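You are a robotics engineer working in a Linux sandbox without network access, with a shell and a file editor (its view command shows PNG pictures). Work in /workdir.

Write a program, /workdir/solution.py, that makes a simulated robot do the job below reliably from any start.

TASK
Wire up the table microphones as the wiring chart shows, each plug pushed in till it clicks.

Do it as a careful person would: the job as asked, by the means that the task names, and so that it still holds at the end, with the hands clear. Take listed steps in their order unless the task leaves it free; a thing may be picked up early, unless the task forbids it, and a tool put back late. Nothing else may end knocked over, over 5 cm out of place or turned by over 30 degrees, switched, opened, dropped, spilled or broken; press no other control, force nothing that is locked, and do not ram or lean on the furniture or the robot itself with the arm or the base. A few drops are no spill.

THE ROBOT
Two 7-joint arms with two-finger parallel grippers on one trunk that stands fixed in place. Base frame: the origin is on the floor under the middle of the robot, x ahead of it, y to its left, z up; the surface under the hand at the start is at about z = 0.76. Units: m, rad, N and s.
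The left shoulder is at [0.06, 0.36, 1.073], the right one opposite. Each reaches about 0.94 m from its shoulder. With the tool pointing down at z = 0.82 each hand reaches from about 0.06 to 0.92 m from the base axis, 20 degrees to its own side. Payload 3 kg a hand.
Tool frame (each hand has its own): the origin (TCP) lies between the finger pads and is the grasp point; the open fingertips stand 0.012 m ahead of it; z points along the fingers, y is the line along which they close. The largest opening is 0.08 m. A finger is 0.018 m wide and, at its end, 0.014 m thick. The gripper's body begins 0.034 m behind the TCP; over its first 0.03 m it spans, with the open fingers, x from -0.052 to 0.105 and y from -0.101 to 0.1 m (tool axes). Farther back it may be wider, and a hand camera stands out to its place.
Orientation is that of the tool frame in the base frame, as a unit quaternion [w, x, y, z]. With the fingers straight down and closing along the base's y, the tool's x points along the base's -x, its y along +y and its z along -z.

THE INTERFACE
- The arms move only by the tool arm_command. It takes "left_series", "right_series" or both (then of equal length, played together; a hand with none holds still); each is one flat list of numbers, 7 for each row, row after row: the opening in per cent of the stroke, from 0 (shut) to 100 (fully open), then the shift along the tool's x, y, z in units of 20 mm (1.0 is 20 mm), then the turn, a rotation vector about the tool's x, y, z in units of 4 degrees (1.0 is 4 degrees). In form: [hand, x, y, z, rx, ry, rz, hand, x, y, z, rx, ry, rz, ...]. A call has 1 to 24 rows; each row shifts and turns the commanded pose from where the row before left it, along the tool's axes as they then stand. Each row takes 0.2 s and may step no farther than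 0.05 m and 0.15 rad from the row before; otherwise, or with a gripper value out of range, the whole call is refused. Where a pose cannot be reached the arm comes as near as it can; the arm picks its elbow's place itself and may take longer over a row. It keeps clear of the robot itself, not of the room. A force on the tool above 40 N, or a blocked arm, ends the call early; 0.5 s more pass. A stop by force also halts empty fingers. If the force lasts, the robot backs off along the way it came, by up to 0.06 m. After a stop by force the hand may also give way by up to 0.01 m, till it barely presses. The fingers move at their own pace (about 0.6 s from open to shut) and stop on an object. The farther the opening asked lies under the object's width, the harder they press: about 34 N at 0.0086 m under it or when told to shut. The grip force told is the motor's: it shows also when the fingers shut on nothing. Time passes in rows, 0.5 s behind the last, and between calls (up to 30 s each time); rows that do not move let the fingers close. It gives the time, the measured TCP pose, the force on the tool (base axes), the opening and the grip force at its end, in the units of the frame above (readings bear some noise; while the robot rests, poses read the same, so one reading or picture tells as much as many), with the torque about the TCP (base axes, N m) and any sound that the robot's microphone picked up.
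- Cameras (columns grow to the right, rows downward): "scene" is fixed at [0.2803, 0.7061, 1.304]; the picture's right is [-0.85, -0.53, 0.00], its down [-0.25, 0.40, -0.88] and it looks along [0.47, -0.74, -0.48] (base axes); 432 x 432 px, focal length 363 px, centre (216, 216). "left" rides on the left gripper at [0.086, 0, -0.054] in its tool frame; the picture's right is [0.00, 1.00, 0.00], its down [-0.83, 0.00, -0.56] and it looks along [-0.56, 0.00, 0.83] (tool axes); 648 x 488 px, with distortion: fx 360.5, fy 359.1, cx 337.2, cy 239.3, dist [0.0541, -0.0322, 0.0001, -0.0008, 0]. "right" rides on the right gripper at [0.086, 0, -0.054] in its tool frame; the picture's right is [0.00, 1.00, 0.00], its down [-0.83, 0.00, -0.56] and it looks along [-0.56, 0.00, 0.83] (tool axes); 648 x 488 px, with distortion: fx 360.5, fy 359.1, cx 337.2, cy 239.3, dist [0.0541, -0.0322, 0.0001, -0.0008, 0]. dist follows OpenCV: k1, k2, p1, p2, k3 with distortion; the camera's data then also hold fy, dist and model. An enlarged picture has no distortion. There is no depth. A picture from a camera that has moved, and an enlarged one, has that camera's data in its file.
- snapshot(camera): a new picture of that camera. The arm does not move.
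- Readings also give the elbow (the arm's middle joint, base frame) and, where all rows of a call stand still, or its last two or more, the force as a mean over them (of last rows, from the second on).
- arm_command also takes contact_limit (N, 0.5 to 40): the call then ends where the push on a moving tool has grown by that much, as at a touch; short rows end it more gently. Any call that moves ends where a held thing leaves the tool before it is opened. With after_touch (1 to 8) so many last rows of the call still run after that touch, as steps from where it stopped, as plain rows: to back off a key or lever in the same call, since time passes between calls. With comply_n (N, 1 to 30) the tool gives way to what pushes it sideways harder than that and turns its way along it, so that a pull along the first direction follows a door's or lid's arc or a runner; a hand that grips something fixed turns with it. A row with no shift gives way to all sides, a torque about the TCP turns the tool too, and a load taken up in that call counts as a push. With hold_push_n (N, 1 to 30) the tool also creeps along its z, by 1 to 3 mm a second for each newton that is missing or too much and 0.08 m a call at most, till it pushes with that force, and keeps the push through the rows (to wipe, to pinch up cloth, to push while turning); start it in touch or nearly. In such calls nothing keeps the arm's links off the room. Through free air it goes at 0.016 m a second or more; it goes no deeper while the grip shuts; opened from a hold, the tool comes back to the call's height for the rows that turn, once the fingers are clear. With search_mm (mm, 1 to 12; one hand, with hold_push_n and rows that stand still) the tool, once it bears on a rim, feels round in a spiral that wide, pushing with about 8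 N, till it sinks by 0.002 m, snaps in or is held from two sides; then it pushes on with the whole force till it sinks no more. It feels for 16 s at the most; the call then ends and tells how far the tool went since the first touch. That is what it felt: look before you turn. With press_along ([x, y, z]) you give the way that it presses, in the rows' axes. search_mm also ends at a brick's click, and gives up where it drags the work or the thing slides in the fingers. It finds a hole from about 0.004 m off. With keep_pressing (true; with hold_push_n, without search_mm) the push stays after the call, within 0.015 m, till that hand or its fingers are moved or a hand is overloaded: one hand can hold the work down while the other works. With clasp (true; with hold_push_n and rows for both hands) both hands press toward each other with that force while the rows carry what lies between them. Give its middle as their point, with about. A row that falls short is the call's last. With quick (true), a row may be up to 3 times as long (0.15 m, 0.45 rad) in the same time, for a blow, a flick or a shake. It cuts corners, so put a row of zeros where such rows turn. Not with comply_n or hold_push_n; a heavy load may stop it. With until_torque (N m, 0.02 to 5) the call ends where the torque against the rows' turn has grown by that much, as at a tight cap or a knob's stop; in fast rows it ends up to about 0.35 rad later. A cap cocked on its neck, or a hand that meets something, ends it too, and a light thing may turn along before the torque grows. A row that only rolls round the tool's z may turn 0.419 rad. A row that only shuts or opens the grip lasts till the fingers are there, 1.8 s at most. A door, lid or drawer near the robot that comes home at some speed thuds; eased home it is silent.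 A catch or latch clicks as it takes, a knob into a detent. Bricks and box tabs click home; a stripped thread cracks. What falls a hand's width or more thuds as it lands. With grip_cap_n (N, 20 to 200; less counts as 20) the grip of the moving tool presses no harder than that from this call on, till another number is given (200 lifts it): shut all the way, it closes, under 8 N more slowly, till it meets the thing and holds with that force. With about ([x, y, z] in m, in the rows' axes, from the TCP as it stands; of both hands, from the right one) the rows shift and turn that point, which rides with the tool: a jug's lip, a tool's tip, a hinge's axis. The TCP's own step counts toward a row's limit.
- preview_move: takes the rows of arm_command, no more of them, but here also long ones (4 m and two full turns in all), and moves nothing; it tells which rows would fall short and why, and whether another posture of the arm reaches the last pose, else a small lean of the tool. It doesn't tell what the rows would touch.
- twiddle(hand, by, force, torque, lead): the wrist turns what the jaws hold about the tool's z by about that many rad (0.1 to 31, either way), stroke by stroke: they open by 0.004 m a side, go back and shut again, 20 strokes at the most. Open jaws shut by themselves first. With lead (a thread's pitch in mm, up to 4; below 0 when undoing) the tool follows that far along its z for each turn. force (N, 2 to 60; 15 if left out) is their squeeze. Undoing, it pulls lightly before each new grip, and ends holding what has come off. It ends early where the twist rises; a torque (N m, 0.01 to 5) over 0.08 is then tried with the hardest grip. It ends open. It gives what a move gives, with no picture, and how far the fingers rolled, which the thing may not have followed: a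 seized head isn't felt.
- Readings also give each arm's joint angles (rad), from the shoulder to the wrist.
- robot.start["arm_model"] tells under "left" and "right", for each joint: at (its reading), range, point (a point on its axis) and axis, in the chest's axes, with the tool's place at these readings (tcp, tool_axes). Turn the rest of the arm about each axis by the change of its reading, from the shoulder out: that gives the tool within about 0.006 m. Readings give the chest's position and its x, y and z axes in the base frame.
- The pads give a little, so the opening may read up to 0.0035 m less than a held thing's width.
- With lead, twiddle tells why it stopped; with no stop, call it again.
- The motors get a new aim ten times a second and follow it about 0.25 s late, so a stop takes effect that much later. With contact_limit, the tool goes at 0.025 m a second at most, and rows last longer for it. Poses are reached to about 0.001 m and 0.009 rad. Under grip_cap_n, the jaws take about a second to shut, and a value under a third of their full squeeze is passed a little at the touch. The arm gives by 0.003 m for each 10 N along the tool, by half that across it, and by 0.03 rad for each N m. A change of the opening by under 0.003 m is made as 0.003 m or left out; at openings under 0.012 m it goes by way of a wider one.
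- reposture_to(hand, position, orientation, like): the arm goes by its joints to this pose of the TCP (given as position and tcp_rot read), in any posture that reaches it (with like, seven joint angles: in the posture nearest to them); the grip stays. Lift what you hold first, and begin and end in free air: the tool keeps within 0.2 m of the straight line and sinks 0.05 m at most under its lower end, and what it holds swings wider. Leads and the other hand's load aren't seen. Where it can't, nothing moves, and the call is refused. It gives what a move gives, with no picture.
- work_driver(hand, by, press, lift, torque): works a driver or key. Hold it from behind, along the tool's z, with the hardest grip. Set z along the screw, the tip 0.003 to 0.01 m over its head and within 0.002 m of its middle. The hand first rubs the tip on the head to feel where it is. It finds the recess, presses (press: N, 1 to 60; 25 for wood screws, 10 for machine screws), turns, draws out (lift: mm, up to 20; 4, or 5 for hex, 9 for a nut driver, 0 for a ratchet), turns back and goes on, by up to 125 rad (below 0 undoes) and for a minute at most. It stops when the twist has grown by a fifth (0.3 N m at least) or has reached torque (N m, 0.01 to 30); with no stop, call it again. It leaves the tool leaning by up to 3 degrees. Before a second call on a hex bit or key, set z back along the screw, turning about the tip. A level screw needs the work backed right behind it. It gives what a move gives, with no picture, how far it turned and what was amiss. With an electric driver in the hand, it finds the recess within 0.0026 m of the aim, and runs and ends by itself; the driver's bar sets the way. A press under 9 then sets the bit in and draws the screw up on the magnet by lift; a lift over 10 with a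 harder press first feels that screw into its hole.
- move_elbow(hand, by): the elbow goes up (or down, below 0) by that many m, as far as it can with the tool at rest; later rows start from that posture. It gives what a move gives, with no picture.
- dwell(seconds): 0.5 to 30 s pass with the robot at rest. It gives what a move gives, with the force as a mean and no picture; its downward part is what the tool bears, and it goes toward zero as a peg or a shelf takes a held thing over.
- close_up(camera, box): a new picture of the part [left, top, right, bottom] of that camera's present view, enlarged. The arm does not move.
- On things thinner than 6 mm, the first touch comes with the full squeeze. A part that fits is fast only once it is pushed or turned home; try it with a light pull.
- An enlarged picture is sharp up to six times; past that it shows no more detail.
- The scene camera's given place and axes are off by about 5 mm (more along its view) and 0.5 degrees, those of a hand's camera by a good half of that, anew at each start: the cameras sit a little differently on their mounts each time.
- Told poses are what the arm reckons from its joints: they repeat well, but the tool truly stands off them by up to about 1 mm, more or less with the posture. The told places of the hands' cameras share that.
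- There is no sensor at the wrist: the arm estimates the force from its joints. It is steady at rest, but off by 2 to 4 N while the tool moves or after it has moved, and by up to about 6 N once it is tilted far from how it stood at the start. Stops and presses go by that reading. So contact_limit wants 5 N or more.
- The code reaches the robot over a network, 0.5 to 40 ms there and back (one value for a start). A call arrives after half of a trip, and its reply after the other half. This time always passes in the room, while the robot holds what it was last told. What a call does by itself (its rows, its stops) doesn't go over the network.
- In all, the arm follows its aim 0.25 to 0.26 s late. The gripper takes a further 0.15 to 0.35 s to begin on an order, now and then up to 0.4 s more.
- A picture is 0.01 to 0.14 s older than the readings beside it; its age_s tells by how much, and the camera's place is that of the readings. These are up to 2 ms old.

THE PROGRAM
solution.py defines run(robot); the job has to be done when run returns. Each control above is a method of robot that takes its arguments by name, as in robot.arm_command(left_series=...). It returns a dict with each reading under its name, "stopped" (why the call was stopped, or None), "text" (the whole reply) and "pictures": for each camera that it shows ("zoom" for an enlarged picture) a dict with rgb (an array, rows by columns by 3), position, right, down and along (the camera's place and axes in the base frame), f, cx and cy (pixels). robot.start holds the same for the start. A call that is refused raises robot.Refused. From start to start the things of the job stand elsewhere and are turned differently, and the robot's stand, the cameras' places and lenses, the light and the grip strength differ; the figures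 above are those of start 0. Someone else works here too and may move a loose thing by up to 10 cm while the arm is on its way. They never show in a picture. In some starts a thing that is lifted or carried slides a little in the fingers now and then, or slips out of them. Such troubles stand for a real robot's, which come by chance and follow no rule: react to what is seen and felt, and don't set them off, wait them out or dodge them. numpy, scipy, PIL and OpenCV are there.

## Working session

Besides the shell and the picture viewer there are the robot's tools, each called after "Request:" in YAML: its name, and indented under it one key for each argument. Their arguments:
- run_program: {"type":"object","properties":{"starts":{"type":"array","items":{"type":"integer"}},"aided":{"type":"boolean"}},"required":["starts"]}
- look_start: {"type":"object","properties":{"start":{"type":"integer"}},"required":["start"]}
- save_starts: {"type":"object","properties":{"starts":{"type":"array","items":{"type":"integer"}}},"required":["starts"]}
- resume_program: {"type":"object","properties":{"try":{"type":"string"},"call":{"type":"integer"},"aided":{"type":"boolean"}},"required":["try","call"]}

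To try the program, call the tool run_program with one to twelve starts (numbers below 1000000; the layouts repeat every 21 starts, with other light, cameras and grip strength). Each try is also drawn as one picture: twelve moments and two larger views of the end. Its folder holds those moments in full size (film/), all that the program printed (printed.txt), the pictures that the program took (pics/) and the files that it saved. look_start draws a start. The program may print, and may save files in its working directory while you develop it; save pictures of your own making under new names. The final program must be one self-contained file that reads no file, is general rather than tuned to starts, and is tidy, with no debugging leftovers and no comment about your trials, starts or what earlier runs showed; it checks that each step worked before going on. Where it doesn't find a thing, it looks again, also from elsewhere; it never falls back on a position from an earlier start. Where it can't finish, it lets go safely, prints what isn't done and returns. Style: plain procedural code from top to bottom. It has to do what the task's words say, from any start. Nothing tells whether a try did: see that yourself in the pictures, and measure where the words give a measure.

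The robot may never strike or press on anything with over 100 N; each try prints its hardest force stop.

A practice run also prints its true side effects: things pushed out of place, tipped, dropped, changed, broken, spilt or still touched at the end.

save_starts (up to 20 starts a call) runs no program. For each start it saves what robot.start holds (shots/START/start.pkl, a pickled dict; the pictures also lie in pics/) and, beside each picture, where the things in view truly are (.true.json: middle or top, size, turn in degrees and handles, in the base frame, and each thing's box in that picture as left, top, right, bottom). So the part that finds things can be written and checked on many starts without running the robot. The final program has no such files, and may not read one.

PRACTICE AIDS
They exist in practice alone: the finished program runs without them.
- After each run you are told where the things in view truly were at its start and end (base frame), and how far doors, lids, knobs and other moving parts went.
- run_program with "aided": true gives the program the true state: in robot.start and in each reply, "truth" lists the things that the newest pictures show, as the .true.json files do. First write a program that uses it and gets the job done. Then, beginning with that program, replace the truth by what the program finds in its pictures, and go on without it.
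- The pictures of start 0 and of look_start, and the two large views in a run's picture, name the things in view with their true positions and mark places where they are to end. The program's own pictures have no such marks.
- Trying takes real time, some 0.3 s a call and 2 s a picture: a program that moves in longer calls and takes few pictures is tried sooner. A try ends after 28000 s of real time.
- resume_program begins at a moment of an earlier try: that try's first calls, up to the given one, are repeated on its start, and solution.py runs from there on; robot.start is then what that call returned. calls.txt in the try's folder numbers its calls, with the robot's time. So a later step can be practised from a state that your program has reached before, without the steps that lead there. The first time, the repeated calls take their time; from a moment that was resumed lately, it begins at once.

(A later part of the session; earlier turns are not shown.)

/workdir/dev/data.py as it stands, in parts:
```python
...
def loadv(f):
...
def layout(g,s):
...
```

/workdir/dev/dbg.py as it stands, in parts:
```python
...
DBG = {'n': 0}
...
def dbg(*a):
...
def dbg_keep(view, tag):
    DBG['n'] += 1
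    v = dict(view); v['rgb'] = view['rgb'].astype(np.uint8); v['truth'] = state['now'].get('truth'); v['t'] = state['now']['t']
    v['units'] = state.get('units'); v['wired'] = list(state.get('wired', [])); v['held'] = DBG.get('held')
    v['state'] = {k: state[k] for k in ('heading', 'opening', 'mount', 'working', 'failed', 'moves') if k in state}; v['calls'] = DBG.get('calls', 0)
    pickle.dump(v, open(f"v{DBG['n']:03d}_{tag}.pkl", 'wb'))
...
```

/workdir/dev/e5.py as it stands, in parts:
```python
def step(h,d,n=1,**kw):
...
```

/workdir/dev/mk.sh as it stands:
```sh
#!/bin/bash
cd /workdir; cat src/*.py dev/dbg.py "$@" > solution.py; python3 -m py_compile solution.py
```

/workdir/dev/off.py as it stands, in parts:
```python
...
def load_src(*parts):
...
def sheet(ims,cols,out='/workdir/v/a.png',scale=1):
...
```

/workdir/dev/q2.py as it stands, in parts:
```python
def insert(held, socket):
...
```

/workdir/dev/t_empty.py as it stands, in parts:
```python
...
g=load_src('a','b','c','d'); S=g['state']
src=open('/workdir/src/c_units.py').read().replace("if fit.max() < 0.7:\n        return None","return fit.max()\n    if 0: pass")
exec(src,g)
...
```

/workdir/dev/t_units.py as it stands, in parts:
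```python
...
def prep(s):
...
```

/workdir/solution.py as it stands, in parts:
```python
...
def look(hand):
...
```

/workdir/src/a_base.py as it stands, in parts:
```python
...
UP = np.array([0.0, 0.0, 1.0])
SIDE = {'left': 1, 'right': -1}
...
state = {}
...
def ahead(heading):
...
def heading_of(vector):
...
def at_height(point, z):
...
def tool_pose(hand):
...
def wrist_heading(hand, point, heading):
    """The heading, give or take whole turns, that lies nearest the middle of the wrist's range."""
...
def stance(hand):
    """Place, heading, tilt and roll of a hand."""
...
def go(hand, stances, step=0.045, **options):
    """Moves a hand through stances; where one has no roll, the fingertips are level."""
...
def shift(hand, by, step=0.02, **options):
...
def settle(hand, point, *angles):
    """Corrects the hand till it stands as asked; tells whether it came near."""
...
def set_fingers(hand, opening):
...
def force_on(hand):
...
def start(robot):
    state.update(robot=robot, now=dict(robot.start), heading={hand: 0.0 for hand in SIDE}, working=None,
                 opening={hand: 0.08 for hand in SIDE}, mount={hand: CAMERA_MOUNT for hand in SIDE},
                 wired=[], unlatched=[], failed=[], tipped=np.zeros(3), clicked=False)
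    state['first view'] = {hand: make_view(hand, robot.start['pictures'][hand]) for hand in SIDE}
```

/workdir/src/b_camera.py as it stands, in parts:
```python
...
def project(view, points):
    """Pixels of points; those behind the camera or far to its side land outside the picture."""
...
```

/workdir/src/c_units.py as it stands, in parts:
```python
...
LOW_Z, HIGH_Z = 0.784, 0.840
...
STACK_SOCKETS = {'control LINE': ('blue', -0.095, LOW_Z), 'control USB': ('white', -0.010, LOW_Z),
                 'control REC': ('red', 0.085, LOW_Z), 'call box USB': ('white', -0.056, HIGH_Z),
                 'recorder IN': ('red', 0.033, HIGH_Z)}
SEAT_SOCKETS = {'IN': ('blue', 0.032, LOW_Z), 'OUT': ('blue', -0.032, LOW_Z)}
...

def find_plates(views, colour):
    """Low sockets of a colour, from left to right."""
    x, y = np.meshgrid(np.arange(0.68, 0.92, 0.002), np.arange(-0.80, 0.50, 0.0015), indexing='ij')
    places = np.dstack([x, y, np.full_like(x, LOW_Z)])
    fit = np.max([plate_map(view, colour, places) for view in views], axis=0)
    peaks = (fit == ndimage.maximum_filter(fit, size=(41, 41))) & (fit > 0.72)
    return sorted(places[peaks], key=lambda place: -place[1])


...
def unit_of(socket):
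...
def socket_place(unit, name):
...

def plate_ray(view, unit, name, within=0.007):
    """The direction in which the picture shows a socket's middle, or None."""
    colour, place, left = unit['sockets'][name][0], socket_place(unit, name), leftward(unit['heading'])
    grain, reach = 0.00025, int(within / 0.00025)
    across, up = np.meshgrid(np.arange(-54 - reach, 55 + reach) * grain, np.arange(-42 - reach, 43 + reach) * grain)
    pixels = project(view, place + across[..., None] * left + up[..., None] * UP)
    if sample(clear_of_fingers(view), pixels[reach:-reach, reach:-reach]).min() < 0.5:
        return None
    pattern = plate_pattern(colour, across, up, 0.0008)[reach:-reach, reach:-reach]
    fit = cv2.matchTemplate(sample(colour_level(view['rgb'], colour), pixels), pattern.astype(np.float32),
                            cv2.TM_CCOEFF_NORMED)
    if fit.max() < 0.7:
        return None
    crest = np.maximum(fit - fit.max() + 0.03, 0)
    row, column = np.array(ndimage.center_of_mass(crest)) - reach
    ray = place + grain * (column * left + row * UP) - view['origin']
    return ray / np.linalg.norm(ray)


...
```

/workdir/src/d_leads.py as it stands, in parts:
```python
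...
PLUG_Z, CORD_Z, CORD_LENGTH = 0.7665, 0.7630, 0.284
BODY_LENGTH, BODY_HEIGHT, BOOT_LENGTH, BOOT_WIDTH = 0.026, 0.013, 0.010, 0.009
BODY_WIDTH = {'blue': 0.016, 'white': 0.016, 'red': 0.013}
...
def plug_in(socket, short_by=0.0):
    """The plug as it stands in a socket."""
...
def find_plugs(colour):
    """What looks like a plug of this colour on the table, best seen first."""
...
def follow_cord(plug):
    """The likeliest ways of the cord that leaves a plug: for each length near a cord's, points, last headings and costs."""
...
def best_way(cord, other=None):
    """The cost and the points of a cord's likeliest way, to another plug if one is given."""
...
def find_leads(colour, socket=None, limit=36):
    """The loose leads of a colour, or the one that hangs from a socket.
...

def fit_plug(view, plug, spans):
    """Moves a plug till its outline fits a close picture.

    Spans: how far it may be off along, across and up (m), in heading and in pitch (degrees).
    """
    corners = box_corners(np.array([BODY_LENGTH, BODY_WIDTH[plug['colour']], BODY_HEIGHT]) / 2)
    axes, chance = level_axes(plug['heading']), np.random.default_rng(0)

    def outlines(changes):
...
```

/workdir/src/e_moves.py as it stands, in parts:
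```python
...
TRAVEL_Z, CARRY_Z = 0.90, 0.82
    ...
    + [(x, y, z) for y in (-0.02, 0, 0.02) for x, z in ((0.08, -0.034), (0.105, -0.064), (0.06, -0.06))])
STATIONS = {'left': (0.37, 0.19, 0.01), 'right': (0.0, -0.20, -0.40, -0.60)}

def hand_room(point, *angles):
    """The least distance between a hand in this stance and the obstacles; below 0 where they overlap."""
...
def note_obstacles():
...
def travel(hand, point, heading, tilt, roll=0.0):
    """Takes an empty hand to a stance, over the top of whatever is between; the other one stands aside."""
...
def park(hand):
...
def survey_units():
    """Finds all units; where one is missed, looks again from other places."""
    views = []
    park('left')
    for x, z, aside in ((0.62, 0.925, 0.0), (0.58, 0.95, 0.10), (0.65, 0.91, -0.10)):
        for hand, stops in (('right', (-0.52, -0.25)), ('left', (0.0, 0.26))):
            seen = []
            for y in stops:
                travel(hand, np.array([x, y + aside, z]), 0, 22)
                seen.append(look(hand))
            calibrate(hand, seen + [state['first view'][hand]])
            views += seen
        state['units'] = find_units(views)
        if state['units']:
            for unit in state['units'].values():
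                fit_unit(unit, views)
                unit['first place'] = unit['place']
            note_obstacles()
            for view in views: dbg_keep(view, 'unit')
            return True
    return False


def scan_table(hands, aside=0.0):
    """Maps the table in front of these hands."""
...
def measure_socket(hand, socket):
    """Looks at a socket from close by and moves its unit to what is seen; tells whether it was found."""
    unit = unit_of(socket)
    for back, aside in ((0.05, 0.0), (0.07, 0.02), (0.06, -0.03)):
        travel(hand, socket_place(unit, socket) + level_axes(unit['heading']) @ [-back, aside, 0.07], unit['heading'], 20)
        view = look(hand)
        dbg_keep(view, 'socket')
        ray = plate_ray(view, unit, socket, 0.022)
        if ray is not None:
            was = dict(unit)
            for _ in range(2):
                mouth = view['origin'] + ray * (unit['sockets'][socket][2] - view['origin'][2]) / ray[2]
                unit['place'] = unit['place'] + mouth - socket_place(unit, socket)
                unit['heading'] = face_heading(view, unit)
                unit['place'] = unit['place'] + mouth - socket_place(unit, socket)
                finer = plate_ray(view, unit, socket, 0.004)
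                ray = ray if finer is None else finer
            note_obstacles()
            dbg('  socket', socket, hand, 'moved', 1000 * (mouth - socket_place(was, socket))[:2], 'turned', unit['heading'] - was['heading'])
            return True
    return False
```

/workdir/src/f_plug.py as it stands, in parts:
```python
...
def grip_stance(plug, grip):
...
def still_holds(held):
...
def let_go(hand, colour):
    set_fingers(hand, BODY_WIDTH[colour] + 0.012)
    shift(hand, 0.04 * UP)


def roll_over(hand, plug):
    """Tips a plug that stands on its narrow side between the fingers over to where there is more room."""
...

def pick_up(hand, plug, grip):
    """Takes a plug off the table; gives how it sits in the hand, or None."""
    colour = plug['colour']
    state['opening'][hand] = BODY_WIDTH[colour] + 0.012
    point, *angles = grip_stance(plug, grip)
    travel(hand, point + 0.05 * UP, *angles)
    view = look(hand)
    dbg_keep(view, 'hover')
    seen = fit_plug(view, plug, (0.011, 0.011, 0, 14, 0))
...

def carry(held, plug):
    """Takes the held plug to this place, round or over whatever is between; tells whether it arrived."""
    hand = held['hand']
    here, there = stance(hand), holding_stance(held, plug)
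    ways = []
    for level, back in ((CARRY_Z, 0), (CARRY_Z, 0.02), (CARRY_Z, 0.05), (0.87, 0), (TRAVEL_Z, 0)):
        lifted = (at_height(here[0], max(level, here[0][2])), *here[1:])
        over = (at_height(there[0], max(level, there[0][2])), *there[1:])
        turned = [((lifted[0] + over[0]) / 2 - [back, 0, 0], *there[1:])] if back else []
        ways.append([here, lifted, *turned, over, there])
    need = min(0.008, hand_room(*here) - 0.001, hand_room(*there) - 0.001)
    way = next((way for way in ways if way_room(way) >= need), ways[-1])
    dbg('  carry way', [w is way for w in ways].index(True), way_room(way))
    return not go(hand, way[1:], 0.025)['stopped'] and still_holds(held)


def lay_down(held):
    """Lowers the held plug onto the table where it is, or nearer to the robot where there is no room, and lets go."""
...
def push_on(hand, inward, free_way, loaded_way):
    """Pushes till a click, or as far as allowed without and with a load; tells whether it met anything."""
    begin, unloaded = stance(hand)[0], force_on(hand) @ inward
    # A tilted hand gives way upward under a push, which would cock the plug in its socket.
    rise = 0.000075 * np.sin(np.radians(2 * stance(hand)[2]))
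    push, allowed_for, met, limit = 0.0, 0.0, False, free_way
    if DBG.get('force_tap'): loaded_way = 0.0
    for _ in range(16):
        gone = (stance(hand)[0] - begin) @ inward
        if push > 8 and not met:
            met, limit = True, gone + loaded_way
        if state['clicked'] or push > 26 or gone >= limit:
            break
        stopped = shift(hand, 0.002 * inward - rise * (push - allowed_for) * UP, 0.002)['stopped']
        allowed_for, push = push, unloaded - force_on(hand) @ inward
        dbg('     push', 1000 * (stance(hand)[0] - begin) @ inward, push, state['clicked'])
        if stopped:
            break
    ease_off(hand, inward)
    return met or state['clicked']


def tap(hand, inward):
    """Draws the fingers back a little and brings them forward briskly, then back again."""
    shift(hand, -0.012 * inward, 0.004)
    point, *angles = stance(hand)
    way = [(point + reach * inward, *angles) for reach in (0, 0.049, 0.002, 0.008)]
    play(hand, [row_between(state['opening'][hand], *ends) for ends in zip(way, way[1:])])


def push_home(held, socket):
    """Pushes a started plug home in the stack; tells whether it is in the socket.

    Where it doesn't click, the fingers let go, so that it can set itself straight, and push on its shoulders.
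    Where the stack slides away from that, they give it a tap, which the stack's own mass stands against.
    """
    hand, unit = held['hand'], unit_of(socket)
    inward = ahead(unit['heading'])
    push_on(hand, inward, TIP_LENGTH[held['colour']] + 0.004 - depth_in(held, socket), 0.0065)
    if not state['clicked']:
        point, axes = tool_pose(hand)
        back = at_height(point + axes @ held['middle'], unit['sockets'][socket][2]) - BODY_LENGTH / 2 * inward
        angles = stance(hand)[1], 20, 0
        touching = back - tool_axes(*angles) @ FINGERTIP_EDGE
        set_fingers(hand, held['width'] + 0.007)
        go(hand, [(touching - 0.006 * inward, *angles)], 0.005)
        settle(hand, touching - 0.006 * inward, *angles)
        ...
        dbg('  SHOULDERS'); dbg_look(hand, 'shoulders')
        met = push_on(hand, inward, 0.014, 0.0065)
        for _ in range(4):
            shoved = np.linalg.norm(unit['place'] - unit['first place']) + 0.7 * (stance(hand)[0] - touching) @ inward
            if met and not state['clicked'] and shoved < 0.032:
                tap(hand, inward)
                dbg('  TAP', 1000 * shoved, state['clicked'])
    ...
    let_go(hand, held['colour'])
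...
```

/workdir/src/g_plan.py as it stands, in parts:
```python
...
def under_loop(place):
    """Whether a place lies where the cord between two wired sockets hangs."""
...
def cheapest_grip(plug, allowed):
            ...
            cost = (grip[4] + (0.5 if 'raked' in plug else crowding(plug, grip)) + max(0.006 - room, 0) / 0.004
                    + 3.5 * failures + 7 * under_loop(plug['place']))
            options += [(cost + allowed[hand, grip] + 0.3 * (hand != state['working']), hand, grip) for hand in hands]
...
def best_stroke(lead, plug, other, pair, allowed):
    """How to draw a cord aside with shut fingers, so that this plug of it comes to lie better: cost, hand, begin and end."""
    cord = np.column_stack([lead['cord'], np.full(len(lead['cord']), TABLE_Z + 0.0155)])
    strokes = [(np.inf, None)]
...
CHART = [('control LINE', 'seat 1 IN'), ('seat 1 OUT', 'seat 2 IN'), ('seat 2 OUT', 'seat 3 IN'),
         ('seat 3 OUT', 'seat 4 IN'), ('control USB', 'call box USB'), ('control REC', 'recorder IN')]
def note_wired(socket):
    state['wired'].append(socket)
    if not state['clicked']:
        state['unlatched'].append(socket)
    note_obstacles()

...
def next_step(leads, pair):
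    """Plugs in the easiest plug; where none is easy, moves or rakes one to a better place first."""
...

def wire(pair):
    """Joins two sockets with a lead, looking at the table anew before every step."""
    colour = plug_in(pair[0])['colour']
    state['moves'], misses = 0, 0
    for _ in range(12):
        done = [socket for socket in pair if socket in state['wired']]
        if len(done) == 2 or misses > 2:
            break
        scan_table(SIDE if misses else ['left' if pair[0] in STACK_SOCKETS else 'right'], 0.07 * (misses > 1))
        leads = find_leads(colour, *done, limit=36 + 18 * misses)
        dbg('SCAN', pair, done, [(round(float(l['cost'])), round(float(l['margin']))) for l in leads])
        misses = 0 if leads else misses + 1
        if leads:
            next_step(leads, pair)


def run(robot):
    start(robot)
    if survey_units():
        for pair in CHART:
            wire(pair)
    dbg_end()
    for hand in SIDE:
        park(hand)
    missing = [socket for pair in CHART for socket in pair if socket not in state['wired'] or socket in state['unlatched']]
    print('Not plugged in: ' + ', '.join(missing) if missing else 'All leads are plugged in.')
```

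```bash
cd /workdir && cp -r src old/src4 && python3 - <<'EOF'
import re
def sub(f,a,b,n=1):
    s=open(f).read(); assert s.count(a)>=1,(f,a); open(f,'w').write(s.replace(a,b) if n==0 else s.replace(a,b,n))
sub('src/a_base.py',"wired=[], unlatched=[], failed=[], tipped=np.zeros(3), clicked=False)","wired=[], unlatched=[], failed=[], tipped=np.zeros(3), clicked=False, held=None)")
# units
sub('src/c_units.py','''def find_plates(views, colour):
    """Low sockets of a colour, from left to right."""''','''def find_plates(views, colour, z=LOW_Z):
    """The empty sockets of a colour at this height, from left to right."""''')
sub('src/c_units.py',"np.full_like(x, LOW_Z)])","np.full_like(x, z)])")
sub('src/c_units.py','''def plate_ray(view''','''def follow_unit(view, socket):
    """Shifts a unit that has been moved to where a picture shows its empty sockets."""
    unit = unit_of(socket)
    colour, _, z = unit['sockets'][socket]
    others = np.array([socket_place(other, name) for other in state['units'].values() if other is not unit for name in other['sockets']])
    plates = np.array([plate for plate in find_plates([view], colour, z) if np.linalg.norm(others - plate, axis=1).min() > 0.012])
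    empty = [socket_place(unit, name) for name, (kind, _, _) in unit['sockets'].items() if kind == colour and name not in state['wired']]
    shifts = [plate - socket_place(unit, socket) for plate in plates if np.linalg.norm(plate - socket_place(unit, socket)) < 0.12]
    if shifts:
        unit['place'] = unit['place'] + min(shifts, key=lambda shift: 0.2 * np.linalg.norm(shift) + sum(
            np.linalg.norm(plates - place - shift, axis=1).min() for place in empty))


def plate_ray(view''')
# leads
sub('src/d_leads.py','''def fit_plug(view''','''def half_seen_leads(colour, socket=None):
    """The likeliest lead of which only one plug shows; the other one is taken to lie where its cord ends."""
    leads = []
    for plug in [plug_in(socket)] if socket else find_plugs(colour):
        cost, cord = best_way(follow_cord(plug))
        heading = heading_of(cord[-1] - cord[-2])
        place = at_height(cord[-1], PLUG_Z) + (BOOT_LENGTH + BODY_LENGTH / 2) * ahead(heading)
        if cost < 45:
            leads.append({'plugs': (plug, {'colour': colour, 'place': place, 'heading': heading, 'guessed': True}),
                          'cord': cord, 'margin': 0.0, 'cost': cost})
    return sorted(leads, key=lambda lead: lead['cost'])[:1]


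def fit_plug(view''')
# moves
sub('src/e_moves.py','''STATIONS = {''','''# Where along the table each hand stops to look at the units, and down at the leads.
UNIT_STATIONS = {'right': (-0.52, -0.25), 'left': (0.0, 0.26)}
STATIONS = {''')
sub('src/e_moves.py',"for hand, stops in (('right', (-0.52, -0.25)), ('left', (0.0, 0.26))):","for hand, stops in UNIT_STATIONS.items():")
sub('src/e_moves.py','''    for back, aside in ((0.05, 0.0), (0.07, 0.02), (0.06, -0.03)):
''','''    for back, aside in ((0.05, 0.0), (0.07, 0.02), (0.06, -0.03), (0.05, 0.04)):
        if aside < 0:
            travel(hand, np.array([0.60, socket_place(unit, socket)[1], 0.94]), 0, 22)
            follow_unit(look(hand), socket)
''')
open('src/e_moves.py','a').write('''

def check_sockets():
    """Looks along the units, and strikes the sockets that show empty off the wired ones."""
    for hand in sorted(SIDE, key=lambda hand: hand != state['working']):
        for y in UNIT_STATIONS[hand][::-1]:
            travel(hand, np.array([0.62, y, 0.925]), 0, 22)
            view = look(hand)
            dbg_keep(view, 'end')
            for socket in state['wired'][:]:
                if abs(plug_in(socket)['place'][1] - y) < 0.2 and plate_ray(view, unit_of(socket), socket) is not None:
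                    dbg('EMPTY', socket)
                    state['wired'].remove(socket)
    note_obstacles()
''')
# plug
s=open('src/f_plug.py').read()
a=s.index('def pick_up('); b=s.index('def carry(')
s=s[:a]+'''def reach_for(hand, plug, grip):
    """Brings the open fingers down on both sides of a plug; gives the plug as seen from close by, or None."""
    for _ in range(3):
        state['opening'][hand] = BODY_WIDTH[plug['colour']] + 0.012
        point, *angles = grip_stance(plug, grip)
        travel(hand, point + 0.05 * UP, *angles)
        view = look(hand)
        dbg_keep(view, 'hover')
        seen = fit_plug(view, plug, (0.011, 0.011, 0, 14, 0))
        dbg('  hover', hand, plug['colour'], 'fit', seen['fit'], 1000 * (seen['place'] - plug['place'])[:2], seen['heading'] - plug['heading'])
        point, heading, *angles = grip_stance(seen, grip)
        plug, angles = seen, (wrist_heading(hand, point, heading), *angles)
        if seen['fit'] < 0.27 or hand_room(point, *angles) < 0:
            break
        go(hand, [(point + 0.02 * UP, *angles)], 0.02)
        go(hand, [(point, *angles)], 0.005, contact_limit=9)
        if stance(hand)[0][2] < point[2] + 0.002 and settle(hand, point, *angles):
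            return seen
        dbg('  landed', 1000 * (stance(hand)[0] - point)[2])
        # A finger has come down on a neighbour: opening the hand slides that aside.
        shift(hand, -0.0015 * UP)
        set_fingers(hand, state['opening'][hand] + 0.036)
        shift(hand, 0.04 * UP)
    return None


def pick_up(hand, plug, grip):
    """Takes a plug off the table; gives how it sits in the hand, or None."""
    colour, seen = plug['colour'], reach_for(hand, plug, grip)
    if seen:
        set_fingers(hand, 0.0)
        point, axes = tool_pose(hand)
        held = {'hand': hand, 'colour': colour, 'middle': (seen['place'] - point) @ axes * [1, 0, 1],
                'tilt': stance(hand)[2], 'width': state['now'][hand + '_opening']}
        dbg('  gripped', held['width'], 1000 * held['middle'], stance(hand), force_on(hand))
        if -0.0024 < held['width'] - BODY_WIDTH[colour] < 0.0015:
            state['held'] = held
            shift(hand, (CARRY_Z - point[2]) * UP)
            if still_holds(held):
                return held
        elif abs(held['width'] - BODY_HEIGHT) < 0.002:
            dbg('  ROLL OVER')
            roll_over(hand, seen)
        let_go(hand, colour)
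    state['failed'].append((plug['place'], grip))
    return None


'''+s[b:]
open('src/f_plug.py','w').write(s)
sub('src/f_plug.py','''    set_fingers(hand, BODY_WIDTH[colour] + 0.012)
    shift(hand, 0.04 * UP)''','''    set_fingers(hand, BODY_WIDTH[colour] + 0.012)
    state['held'] = None
    shift(hand, 0.04 * UP)''')
sub('src/f_plug.py','''def tap(hand, inward):
    """Draws the fingers back a little and brings them forward briskly, then back again."""
    shift(hand, -0.012 * inward, 0.004)
    point, *angles = stance(hand)
    way = [(point + reach * inward, *angles) for reach in (0, 0.049, 0.002, 0.008)]''','''def tap(hand, inward, swing):
    """Draws the fingers back a little and brings them forward briskly; the lagging arm goes under half of the swing."""
    shift(hand, -swing / 4 * inward, 0.004)
    point, *angles = stance(hand)
    way = [(point + share * swing * inward, *angles) for share in (0, 1, 0.04, 0.16)]''')
sub('src/f_plug.py','''        met = push_on(hand, inward, 0.014, 0.0065)
        for _ in range(4):''','''        met = push_on(hand, inward, 0.014, 0.003)
        for swing in (0.038, 0.044, 0.048, 0.048):''')
sub('src/f_plug.py',"shoved < 0.032:\n                tap(hand, inward)","shoved < 0.036:\n                tap(hand, inward, swing)")
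sub('src/f_plug.py',"    if DBG.get('force_tap'): loaded_way = 0.0\n","")
# plan
sub('src/g_plan.py',"TABLE_Z + 0.0155","TABLE_Z + 0.0161")
sub('src/g_plan.py',"+ 3.5 * failures + 7 * under_loop(plug['place']))","+ 3.5 * failures + 7 * under_loop(plug['place']) + 5 * ('guessed' in plug))")
sub('src/g_plan.py',"    state['wired'].append(socket)\n    if not state['clicked']:\n        state['unlatched'].append(socket)\n","    state['wired'].append(socket)\n    state['latched'][socket] = state['clicked']\n")
sub('src/a_base.py',"unlatched=[]","latched={}")
s=open('src/g_plan.py').read()
a=s.index('def wire(')
s=s[:a]+'''def wire(pair):
    """Joins two sockets with a lead, looking at the table anew before every step."""
    colour = plug_in(pair[0])['colour']
    state['moves'], misses = 0, 0
    for _ in range(12):
        done = [socket for socket in pair if socket in state['wired']]
        if len(done) == 2 or misses > 2:
            break
        scan_table(SIDE if misses else ['left' if pair[0] in STACK_SOCKETS else 'right'], 0.07 * (misses > 1))
        leads = find_leads(colour, *done, limit=36 + 18 * misses)
        if not leads and misses > 1:
            leads = half_seen_leads(colour, *done)
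        dbg('SCAN', pair, done, [(round(float(l['cost'])), round(float(l['margin']))) for l in leads])
        misses = 0 if leads else misses + 1
        if leads:
            next_step(leads, pair)


def run(robot):
    start(robot)
    sockets = [socket for pair in CHART for socket in pair]
    try:
        for _ in range(3 if survey_units() else 0):
            for pair in CHART:
                wire(pair)
            check_sockets()
            if len(state['wired']) == len(sockets):
                break
    except robot.Refused as refusal:
        print('A move was refused:', refusal)
        if state['held']:
            lay_down(state['held'])
    for hand in SIDE:
        park(hand)
    missing = [socket for socket in sockets if not (socket in state['wired'] and state['latched'][socket])]
    dbg('END', missing)
    print('Not plugged in till it clicked: ' + ', '.join(missing) if missing else 'All leads are plugged in.')
'''
open('src/g_plan.py','w').write(s)
sub('dev/dbg.py',"v['held'] = DBG.get('held')","v['held'] = state.get('held')")
EOF
dev/mk.sh && python3 -m pyflakes solution.py 2>&1 | head
```

```text
python3.13: No module named pyflakes
```

```bash
cd /workdir && python3 - <<'EOF'
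s=open('src/c_units.py').read()
a=s.index('def follow_unit('); b=s.index('def plate_ray(')
s=s[:a]+'''def follow_unit(view, socket):
    """Shifts a unit that has been moved to where a picture shows this socket of it."""
    unit = unit_of(socket)
    colour, left, z = unit['sockets'][socket]
    others = project(view, np.array([socket_place(other, name) for other in state['units'].values()
                                     for name in other['sockets'] if name != socket]))
    shifts = [plate - socket_place(unit, socket) for plate in find_plates([view], colour, z)
              if np.linalg.norm(others - project(view, plate), axis=1).min() > 12]
    shifts = [shift for shift in shifts if np.linalg.norm(shift) < 0.12]
    if shifts:
        unit['place'] = unit['place'] + shifts[0 if left > 0 else -1]
        dbg('  FOLLOW', socket, shifts)


'''+s[b:]
open('src/c_units.py','w').write(s)
EOF
cat > dev/t_follow.py <<'EOF'
import sys,copy; sys.path.insert(0,'/workdir/dev')
from data import *
g=load_src('a','b','c','d'); S=g['state']; g['dbg']=lambda *a:None
v=loadv('/workdir/runs/033_start44/v002_unit.pkl'); v3=loadv('/workdir/runs/033_start44/v004_unit.pkl')
for view,sock in ((v,'seat 2 IN'),(v,'seat 2 OUT'),(v3,'control REC'),(v3,'recorder IN')):
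  for d in ([0,0,0],[0.06,0.02,0],[-0.03,0.03,0]):
    S['units']=copy.deepcopy(view['units']); S['wired']=[]; u=g['unit_of'](sock); p=u['place'].copy(); u['place']=p+d; t=time.time()
    g['follow_unit'](view,sock); print(sock,d,np.round(1000*(u['place']-p)),round(time.time()-t,1))
EOF
python3 dev/t_follow.py; dev/mk.sh
```

```text
seat 2 IN [0, 0, 0] [-1. -0.  0.] 0.2
seat 2 IN [0.06, 0.02, 0] [-1. -0.  0.] 0.2
seat 2 IN [-0.03, 0.03, 0] [-1. -0.  0.] 0.2
seat 2 OUT [0, 0, 0] [ 0. -1.  0.] 0.1
seat 2 OUT [0.06, 0.02, 0] [ 0. -1.  0.] 0.1
seat 2 OUT [-0.03, 0.03, 0] [ 0. -1.  0.] 0.2
control REC [0, 0, 0] [-1.  1.  0.] 0.1
control REC [0.06, 0.02, 0] [-1.  1.  0.] 0.2
control REC [-0.03, 0.03, 0] [-1.  1.  0.] 0.1
recorder IN [0, 0, 0] [-10.  60.   0.] 0.2
recorder IN [0.06, 0.02, 0] [-10.  60.   0.] 0.1
recorder IN [-0.03, 0.03, 0] [-10.  60.   0.] 0.2
```

```bash
cd /workdir && python3 - <<'EOF'
def sub(f,a,b,n=1):
    s=open(f).read(); assert s.count(a)>=1,(f,a); open(f,'w').write(s.replace(a,b,n))
sub('src/c_units.py',"'recorder IN': ('red', 0.033, HIGH_Z)}","'recorder IN': ('red', 0.033, HIGH_Z), 'recorder PHONES': ('red', 0.093, HIGH_Z)}")
sub('src/c_units.py','''        unit['place'] = unit['place'] + shifts[0 if left > 0 else -1]''','''        twin_on_right = any((kind, height) == (colour, z) and offset < left for kind, offset, height in unit['sockets'].values())
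        unit['place'] = unit['place'] + shifts[0 if twin_on_right else -1]''')
EOF
cat > dev/t_labels.py <<'EOF'
import sys; sys.path.insert(0,'/workdir/dev')
from data import *
g=load_src('a','b','c','d'); S=g['state']; g['dbg']=lambda *a:None
rows=[]
for s in range(20):
    over,units,_=layout(g,s)
    if s<10:
        import t_units; V=[v for n,v in t_units.prep(s).items() if n[0]=='u']
    else: V=[loadv(x) for x in sorted(glob.glob(f'/workdir/runs/025_start{s}/v*.pkl'))][:4]
    row=[]
    for n,u in units.items():
        w=u['size'][1]/2
        v=min(V,key=lambda v:abs(v['origin'][1]-u['place'][1]))
        if n=='stack':
            a,z=np.meshgrid(np.arange(w,-w,-0.0006),np.arange(0.874,0.76,-0.0012)); P=u['place']+a[...,None]*g['leftward'](u['heading']); P[...,2]=z
            u['sockets']=g['STACK_SOCKETS']; r=g['plate_ray'](v,u,'recorder PHONES')
            if r is not None: print(s,np.round(1000*np.cross(g['socket_place'](u,'recorder PHONES')-v['origin'],r)[2],1),end='; ')
        else:
            a,t=np.meshgrid(np.arange(w,-w,-0.0006),np.linspace(0.095,0.018,95)); P=u['place']+a[...,None]*g['leftward'](u['heading'])+np.maximum(t-0.046,0)[...,None]*g['ahead'](u['heading']); P[...,2]=0.76+np.minimum(t,0.046)
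        row.append(g['sample'](v['rgb'],g['project'](v,P)).astype(np.uint8)[:95])
    rows.append(np.hstack(row))
sheet(rows,1)
EOF
python3 dev/t_labels.py
```

```text
4 -0.2; 5 0.2; 9 0.1; 10 -0.5; 11 -0.1; 12 0.6; 13 0.3; 14 0.1; 15 0.3; 16 -0.0; 17 0.0; 18 -0.4; 19 0.3; 
```

View /workdir/v/a.png

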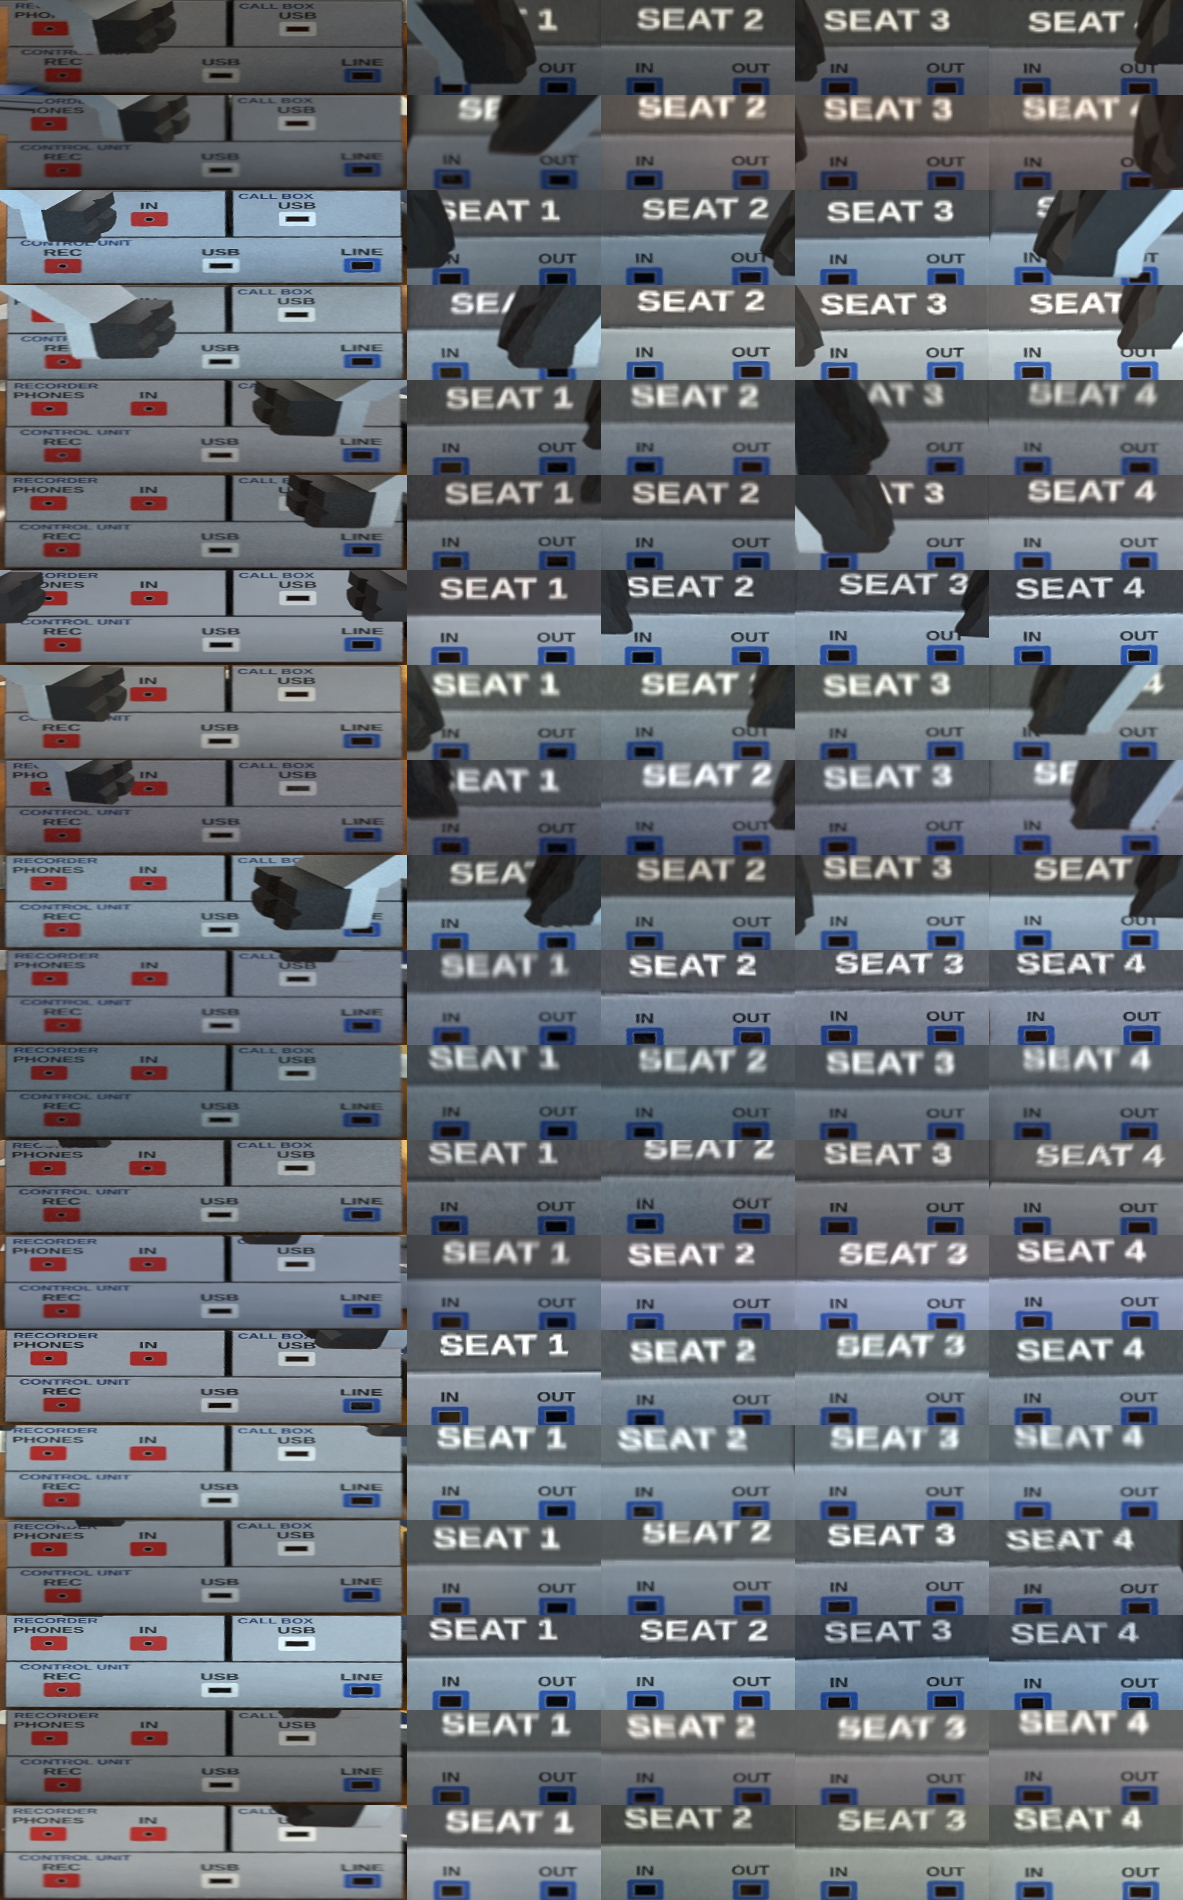

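```bash
cd /workdir && dev/mk.sh
```

```text
(no output)
```

Request:
run_program:
  starts: [47,48,50,51]
  aided: true

```text
start 47: the program ran to its end; ended at 900 s after 718 calls; force stops 2, the hardest at 46 N; side effects: none; picture: runs/034_start47/film.png
truly, at the start (base frame, m): red audio lead middle [0.628, 0.073, 0.763]; red audio plug middle [0.605, 0.237, 0.766], turned 8.0 degrees; red audio plug middle [0.65, -0.09, 0.766], turned -172.0 degrees; white usb lead middle [0.695, 0.196, 0.764]; white usb plug middle [0.665, 0.356, 0.766], turned 11.0 degrees; white usb plug middle [0.73, 0.038, 0.767], turned -167.0 degrees; blue network lead middle [0.703, 0.099, 0.763]; blue network plug middle [0.705, 0.263, 0.766], turned 1.0 degrees; blue network plug middle [0.701, -0.065, 0.766], turned 180.0 degrees; blue network lead middle [0.603, -0.348, 0.763]; blue network plug middle [0.596, -0.183, 0.766], turned 2.0 degrees; blue network plug middle [0.609, -0.512, 0.766], turned -178.0 degrees; blue network lead middle [0.758, -0.365, 0.763]; blue network plug middle [0.768, -0.201, 0.766], turned -4.0 degrees; blue network plug middle [0.747, -0.529, 0.766], turned 176.0 degrees; blue network lead middle [0.707, -0.394, 0.763]
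truly, at the end (base frame, m): red audio lead middle [0.74, 0.279, 0.798]; red audio plug middle [0.834, 0.294, 0.784], turned -102.0 degrees; red audio plug middle [0.823, 0.243, 0.84], turned -103.0 degrees; white usb lead middle [0.792, 0.226, 0.821]; white usb plug middle [0.803, 0.157, 0.84], turned -103.0 degrees; white usb plug middle [0.812, 0.202, 0.784], turned -103.0 degrees; blue network lead middle [0.692, 0.086, 0.772]; blue network plug middle [0.796, 0.119, 0.784], turned -104.0 degrees; blue network plug middle [0.754, 0.013, 0.784], turned -92.0 degrees; blue network lead middle [0.701, -0.248, 0.773]; blue network plug middle [0.786, -0.205, 0.784], turned -92.0 degrees; blue network plug middle [0.793, -0.3, 0.784], turned -88.0 degrees; blue network lead middle [0.718, -0.41, 0.774]; blue network plug middle [0.792, -0.362, 0.784], turned -93.0 degrees; blue network plug middle [0.82, -0.455, 0.785], turned -87.0 degrees; blue network lead middle [0.68, -0.096, 0.773]
All leads are plugged in.

start 48: the program ran to its end; ended at 1471 s after 1156 calls; force stops 9, the hardest at 117 N; side effects: none; picture: runs/034_start48/film.png
truly, at the start (base frame, m): red audio lead middle [0.62, 0.067, 0.763]; red audio plug middle [0.597, 0.231, 0.766], turned 7.0 degrees; red audio plug middle [0.644, -0.096, 0.766], turned -172.0 degrees; white usb lead middle [0.637, 0.179, 0.765]; white usb plug middle [0.666, 0.338, 0.767], turned -19.0 degrees; white usb plug middle [0.635, 0.017, 0.766], turned -177.0 degrees; blue network lead middle [0.644, 0.25, 0.763]; blue network plug middle [0.608, 0.411, 0.766], turned 9.0 degrees; blue network plug middle [0.68, 0.09, 0.766], turned -169.0 degrees; blue network lead middle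 [0.669, -0.216, 0.763]; blue network plug middle [0.696, -0.054, 0.766], turned -11.0 degrees; blue network plug middle [0.647, -0.379, 0.766], turned 174.0 degrees; blue network lead middle [0.622, -0.334, 0.763]; blue network plug middle [0.649, -0.172, 0.766], turned -10.0 degrees; blue network plug middle [0.595, -0.496, 0.766], turned 170.0 degrees; blue network lead middle [0.724, -0.332, 0.763]
truly, at the end (base frame, m): red audio lead middle [0.711, 0.037, 0.806]; red audio plug middle [0.672, 0.119, 0.785], turned -27.0 degrees; red audio plug middle [0.719, 0.094, 0.841], turned -27.0 degrees; white usb lead middle [0.713, 0.05, 0.824]; white usb plug middle [0.757, 0.074, 0.785], turned -27.0 degrees; white usb plug middle [0.797, 0.052, 0.84], turned -28.0 degrees; blue network lead middle [0.71, 0.092, 0.768]; blue network plug middle [0.656, 0.242, 0.767], turned 9.0 degrees; blue network plug middle [0.826, 0.005, 0.784], turned -90.0 degrees; blue network lead middle [0.692, -0.209, 0.773]; blue network plug middle [0.787, -0.183, 0.784], turned -92.0 degrees; blue network plug middle [0.774, -0.25, 0.784], turned -85.0 degrees; blue network lead middle [0.733, -0.06, 0.773]; blue network plug middle [0.786, -0.12, 0.784], turned -90.0 degrees; blue network plug middle [0.826, -0.058, 0.784], turned -91.0 degrees; blue network lead middle [0.678, -0.344, 0.774]
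Not plugged in till it clicked: control LINE

start 50: the program ran to its end; ended at 793 s after 602 calls; force stops 2, the hardest at 40 N; side effects: none; picture: runs/034_start50/film.png
truly, at the start (base frame, m): red audio lead middle [0.607, -0.046, 0.763]; red audio plug middle [0.627, 0.117, 0.766], turned -7.0 degrees; red audio plug middle [0.587, -0.21, 0.766], turned 173.0 degrees; white usb lead middle [0.646, 0.093, 0.763]; white usb plug middle [0.636, 0.255, 0.766], turned 4.0 degrees; white usb plug middle [0.656, -0.069, 0.766], turned -176.0 degrees; blue network lead middle [0.71, 0.017, 0.763]; blue network plug middle [0.687, 0.18, 0.766], turned 8.0 degrees; blue network plug middle [0.732, -0.146, 0.766], turned -172.0 degrees; blue network lead middle [0.643, -0.366, 0.763]; blue network plug middle [0.687, -0.208, 0.766], turned -15.0 degrees; blue network plug middle [0.599, -0.525, 0.766], turned 164.0 degrees; blue network lead middle [0.709, -0.503, 0.765]; blue network plug middle [0.675, -0.343, 0.766], turned 11.0 degrees; blue network plug middle [0.758, -0.66, 0.766], turned -157.0 degrees; blue network lead middle [0.709, -0.488, 0.763]
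truly, at the end (base frame, m): red audio lead middle [0.654, 0.118, 0.802]; red audio plug middle [0.726, 0.181, 0.784], turned -70.0 degrees; red audio plug middle [0.744, 0.132, 0.84], turned -70.0 degrees; white usb lead middle [0.689, 0.029, 0.806]; white usb plug middle [0.757, 0.092, 0.783], turned -72.0 degrees; white usb plug middle [0.774, 0.048, 0.84], turned -69.0 degrees; blue network lead middle [0.689, -0.037, 0.773]; blue network plug middle [0.789, 0.013, 0.784], turned -72.0 degrees; blue network plug middle [0.764, -0.081, 0.784], turned -91.0 degrees; blue network lead middle [0.685, -0.191, 0.773]; blue network plug middle [0.76, -0.143, 0.784], turned -96.0 degrees; blue network plug middle [0.784, -0.241, 0.784], turned -86.0 degrees; blue network lead middle [0.687, -0.488, 0.774]; blue network plug middle [0.769, -0.456, 0.784], turned -91.0 degrees; blue network plug middle [0.782, -0.537, 0.784], turned -93.0 degrees; blue network lead middle [0.705, -0.383, 0.78]
All leads are plugged in.

start 51: the program ran to its end; ended at 1019 s after 773 calls; force stops 1, the hardest at 42 N; side effects: none; picture: runs/034_start51/film.png
truly, at the start (base frame, m): red audio lead middle [0.668, -0.048, 0.765]; red audio plug middle [0.625, 0.112, 0.766], turned 13.0 degrees; red audio plug middle [0.697, -0.21, 0.766], turned -178.0 degrees; white usb lead middle [0.7, 0.06, 0.763]; white usb plug middle [0.645, 0.213, 0.766], turned 20.0 degrees; white usb plug middle [0.755, -0.093, 0.766], turned -160.0 degrees; blue network lead middle [0.671, 0.009, 0.764]; blue network plug middle [0.696, 0.171, 0.767], turned -8.0 degrees; blue network plug middle [0.646, -0.154, 0.766], turned 174.0 degrees; blue network lead middle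 [0.606, -0.403, 0.763]; blue network plug middle [0.6, -0.238, 0.766], turned 2.0 degrees; blue network plug middle [0.612, -0.567, 0.766], turned -178.0 degrees; blue network lead middle [0.746, -0.366, 0.763]; blue network plug middle [0.751, -0.202, 0.766], turned -2.0 degrees; blue network plug middle [0.741, -0.531, 0.766], turned 178.0 degrees; blue network lead middle [0.731, -0.436, 0.765]
truly, at the end (base frame, m): red audio lead middle [0.743, 0.202, 0.799]; red audio plug middle [0.822, 0.239, 0.784], turned -95.0 degrees; red audio plug middle [0.818, 0.187, 0.84], turned 86.0 degrees; white usb lead middle [0.732, 0.105, 0.789]; white usb plug middle [0.813, 0.145, 0.783], turned -98.0 degrees; white usb plug middle [0.809, 0.098, 0.839], turned -93.0 degrees; blue network lead middle [0.712, 0.024, 0.78]; blue network plug middle [0.808, 0.06, 0.784], turned -97.0 degrees; blue network plug middle [0.789, -0.032, 0.784], turned -91.0 degrees; blue network lead middle [0.703, -0.138, 0.773]; blue network plug middle [0.789, -0.096, 0.784], turned -93.0 degrees; blue network plug middle [0.791, -0.193, 0.784], turned -88.0 degrees; blue network lead middle [0.708, -0.451, 0.773]; blue network plug middle [0.81, -0.415, 0.784], turned -89.0 degrees; blue network plug middle [0.778, -0.51, 0.784], turned -88.0 degrees; blue network lead middle [0.712, -0.316, 0.772]
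All leads are plugged in.
```

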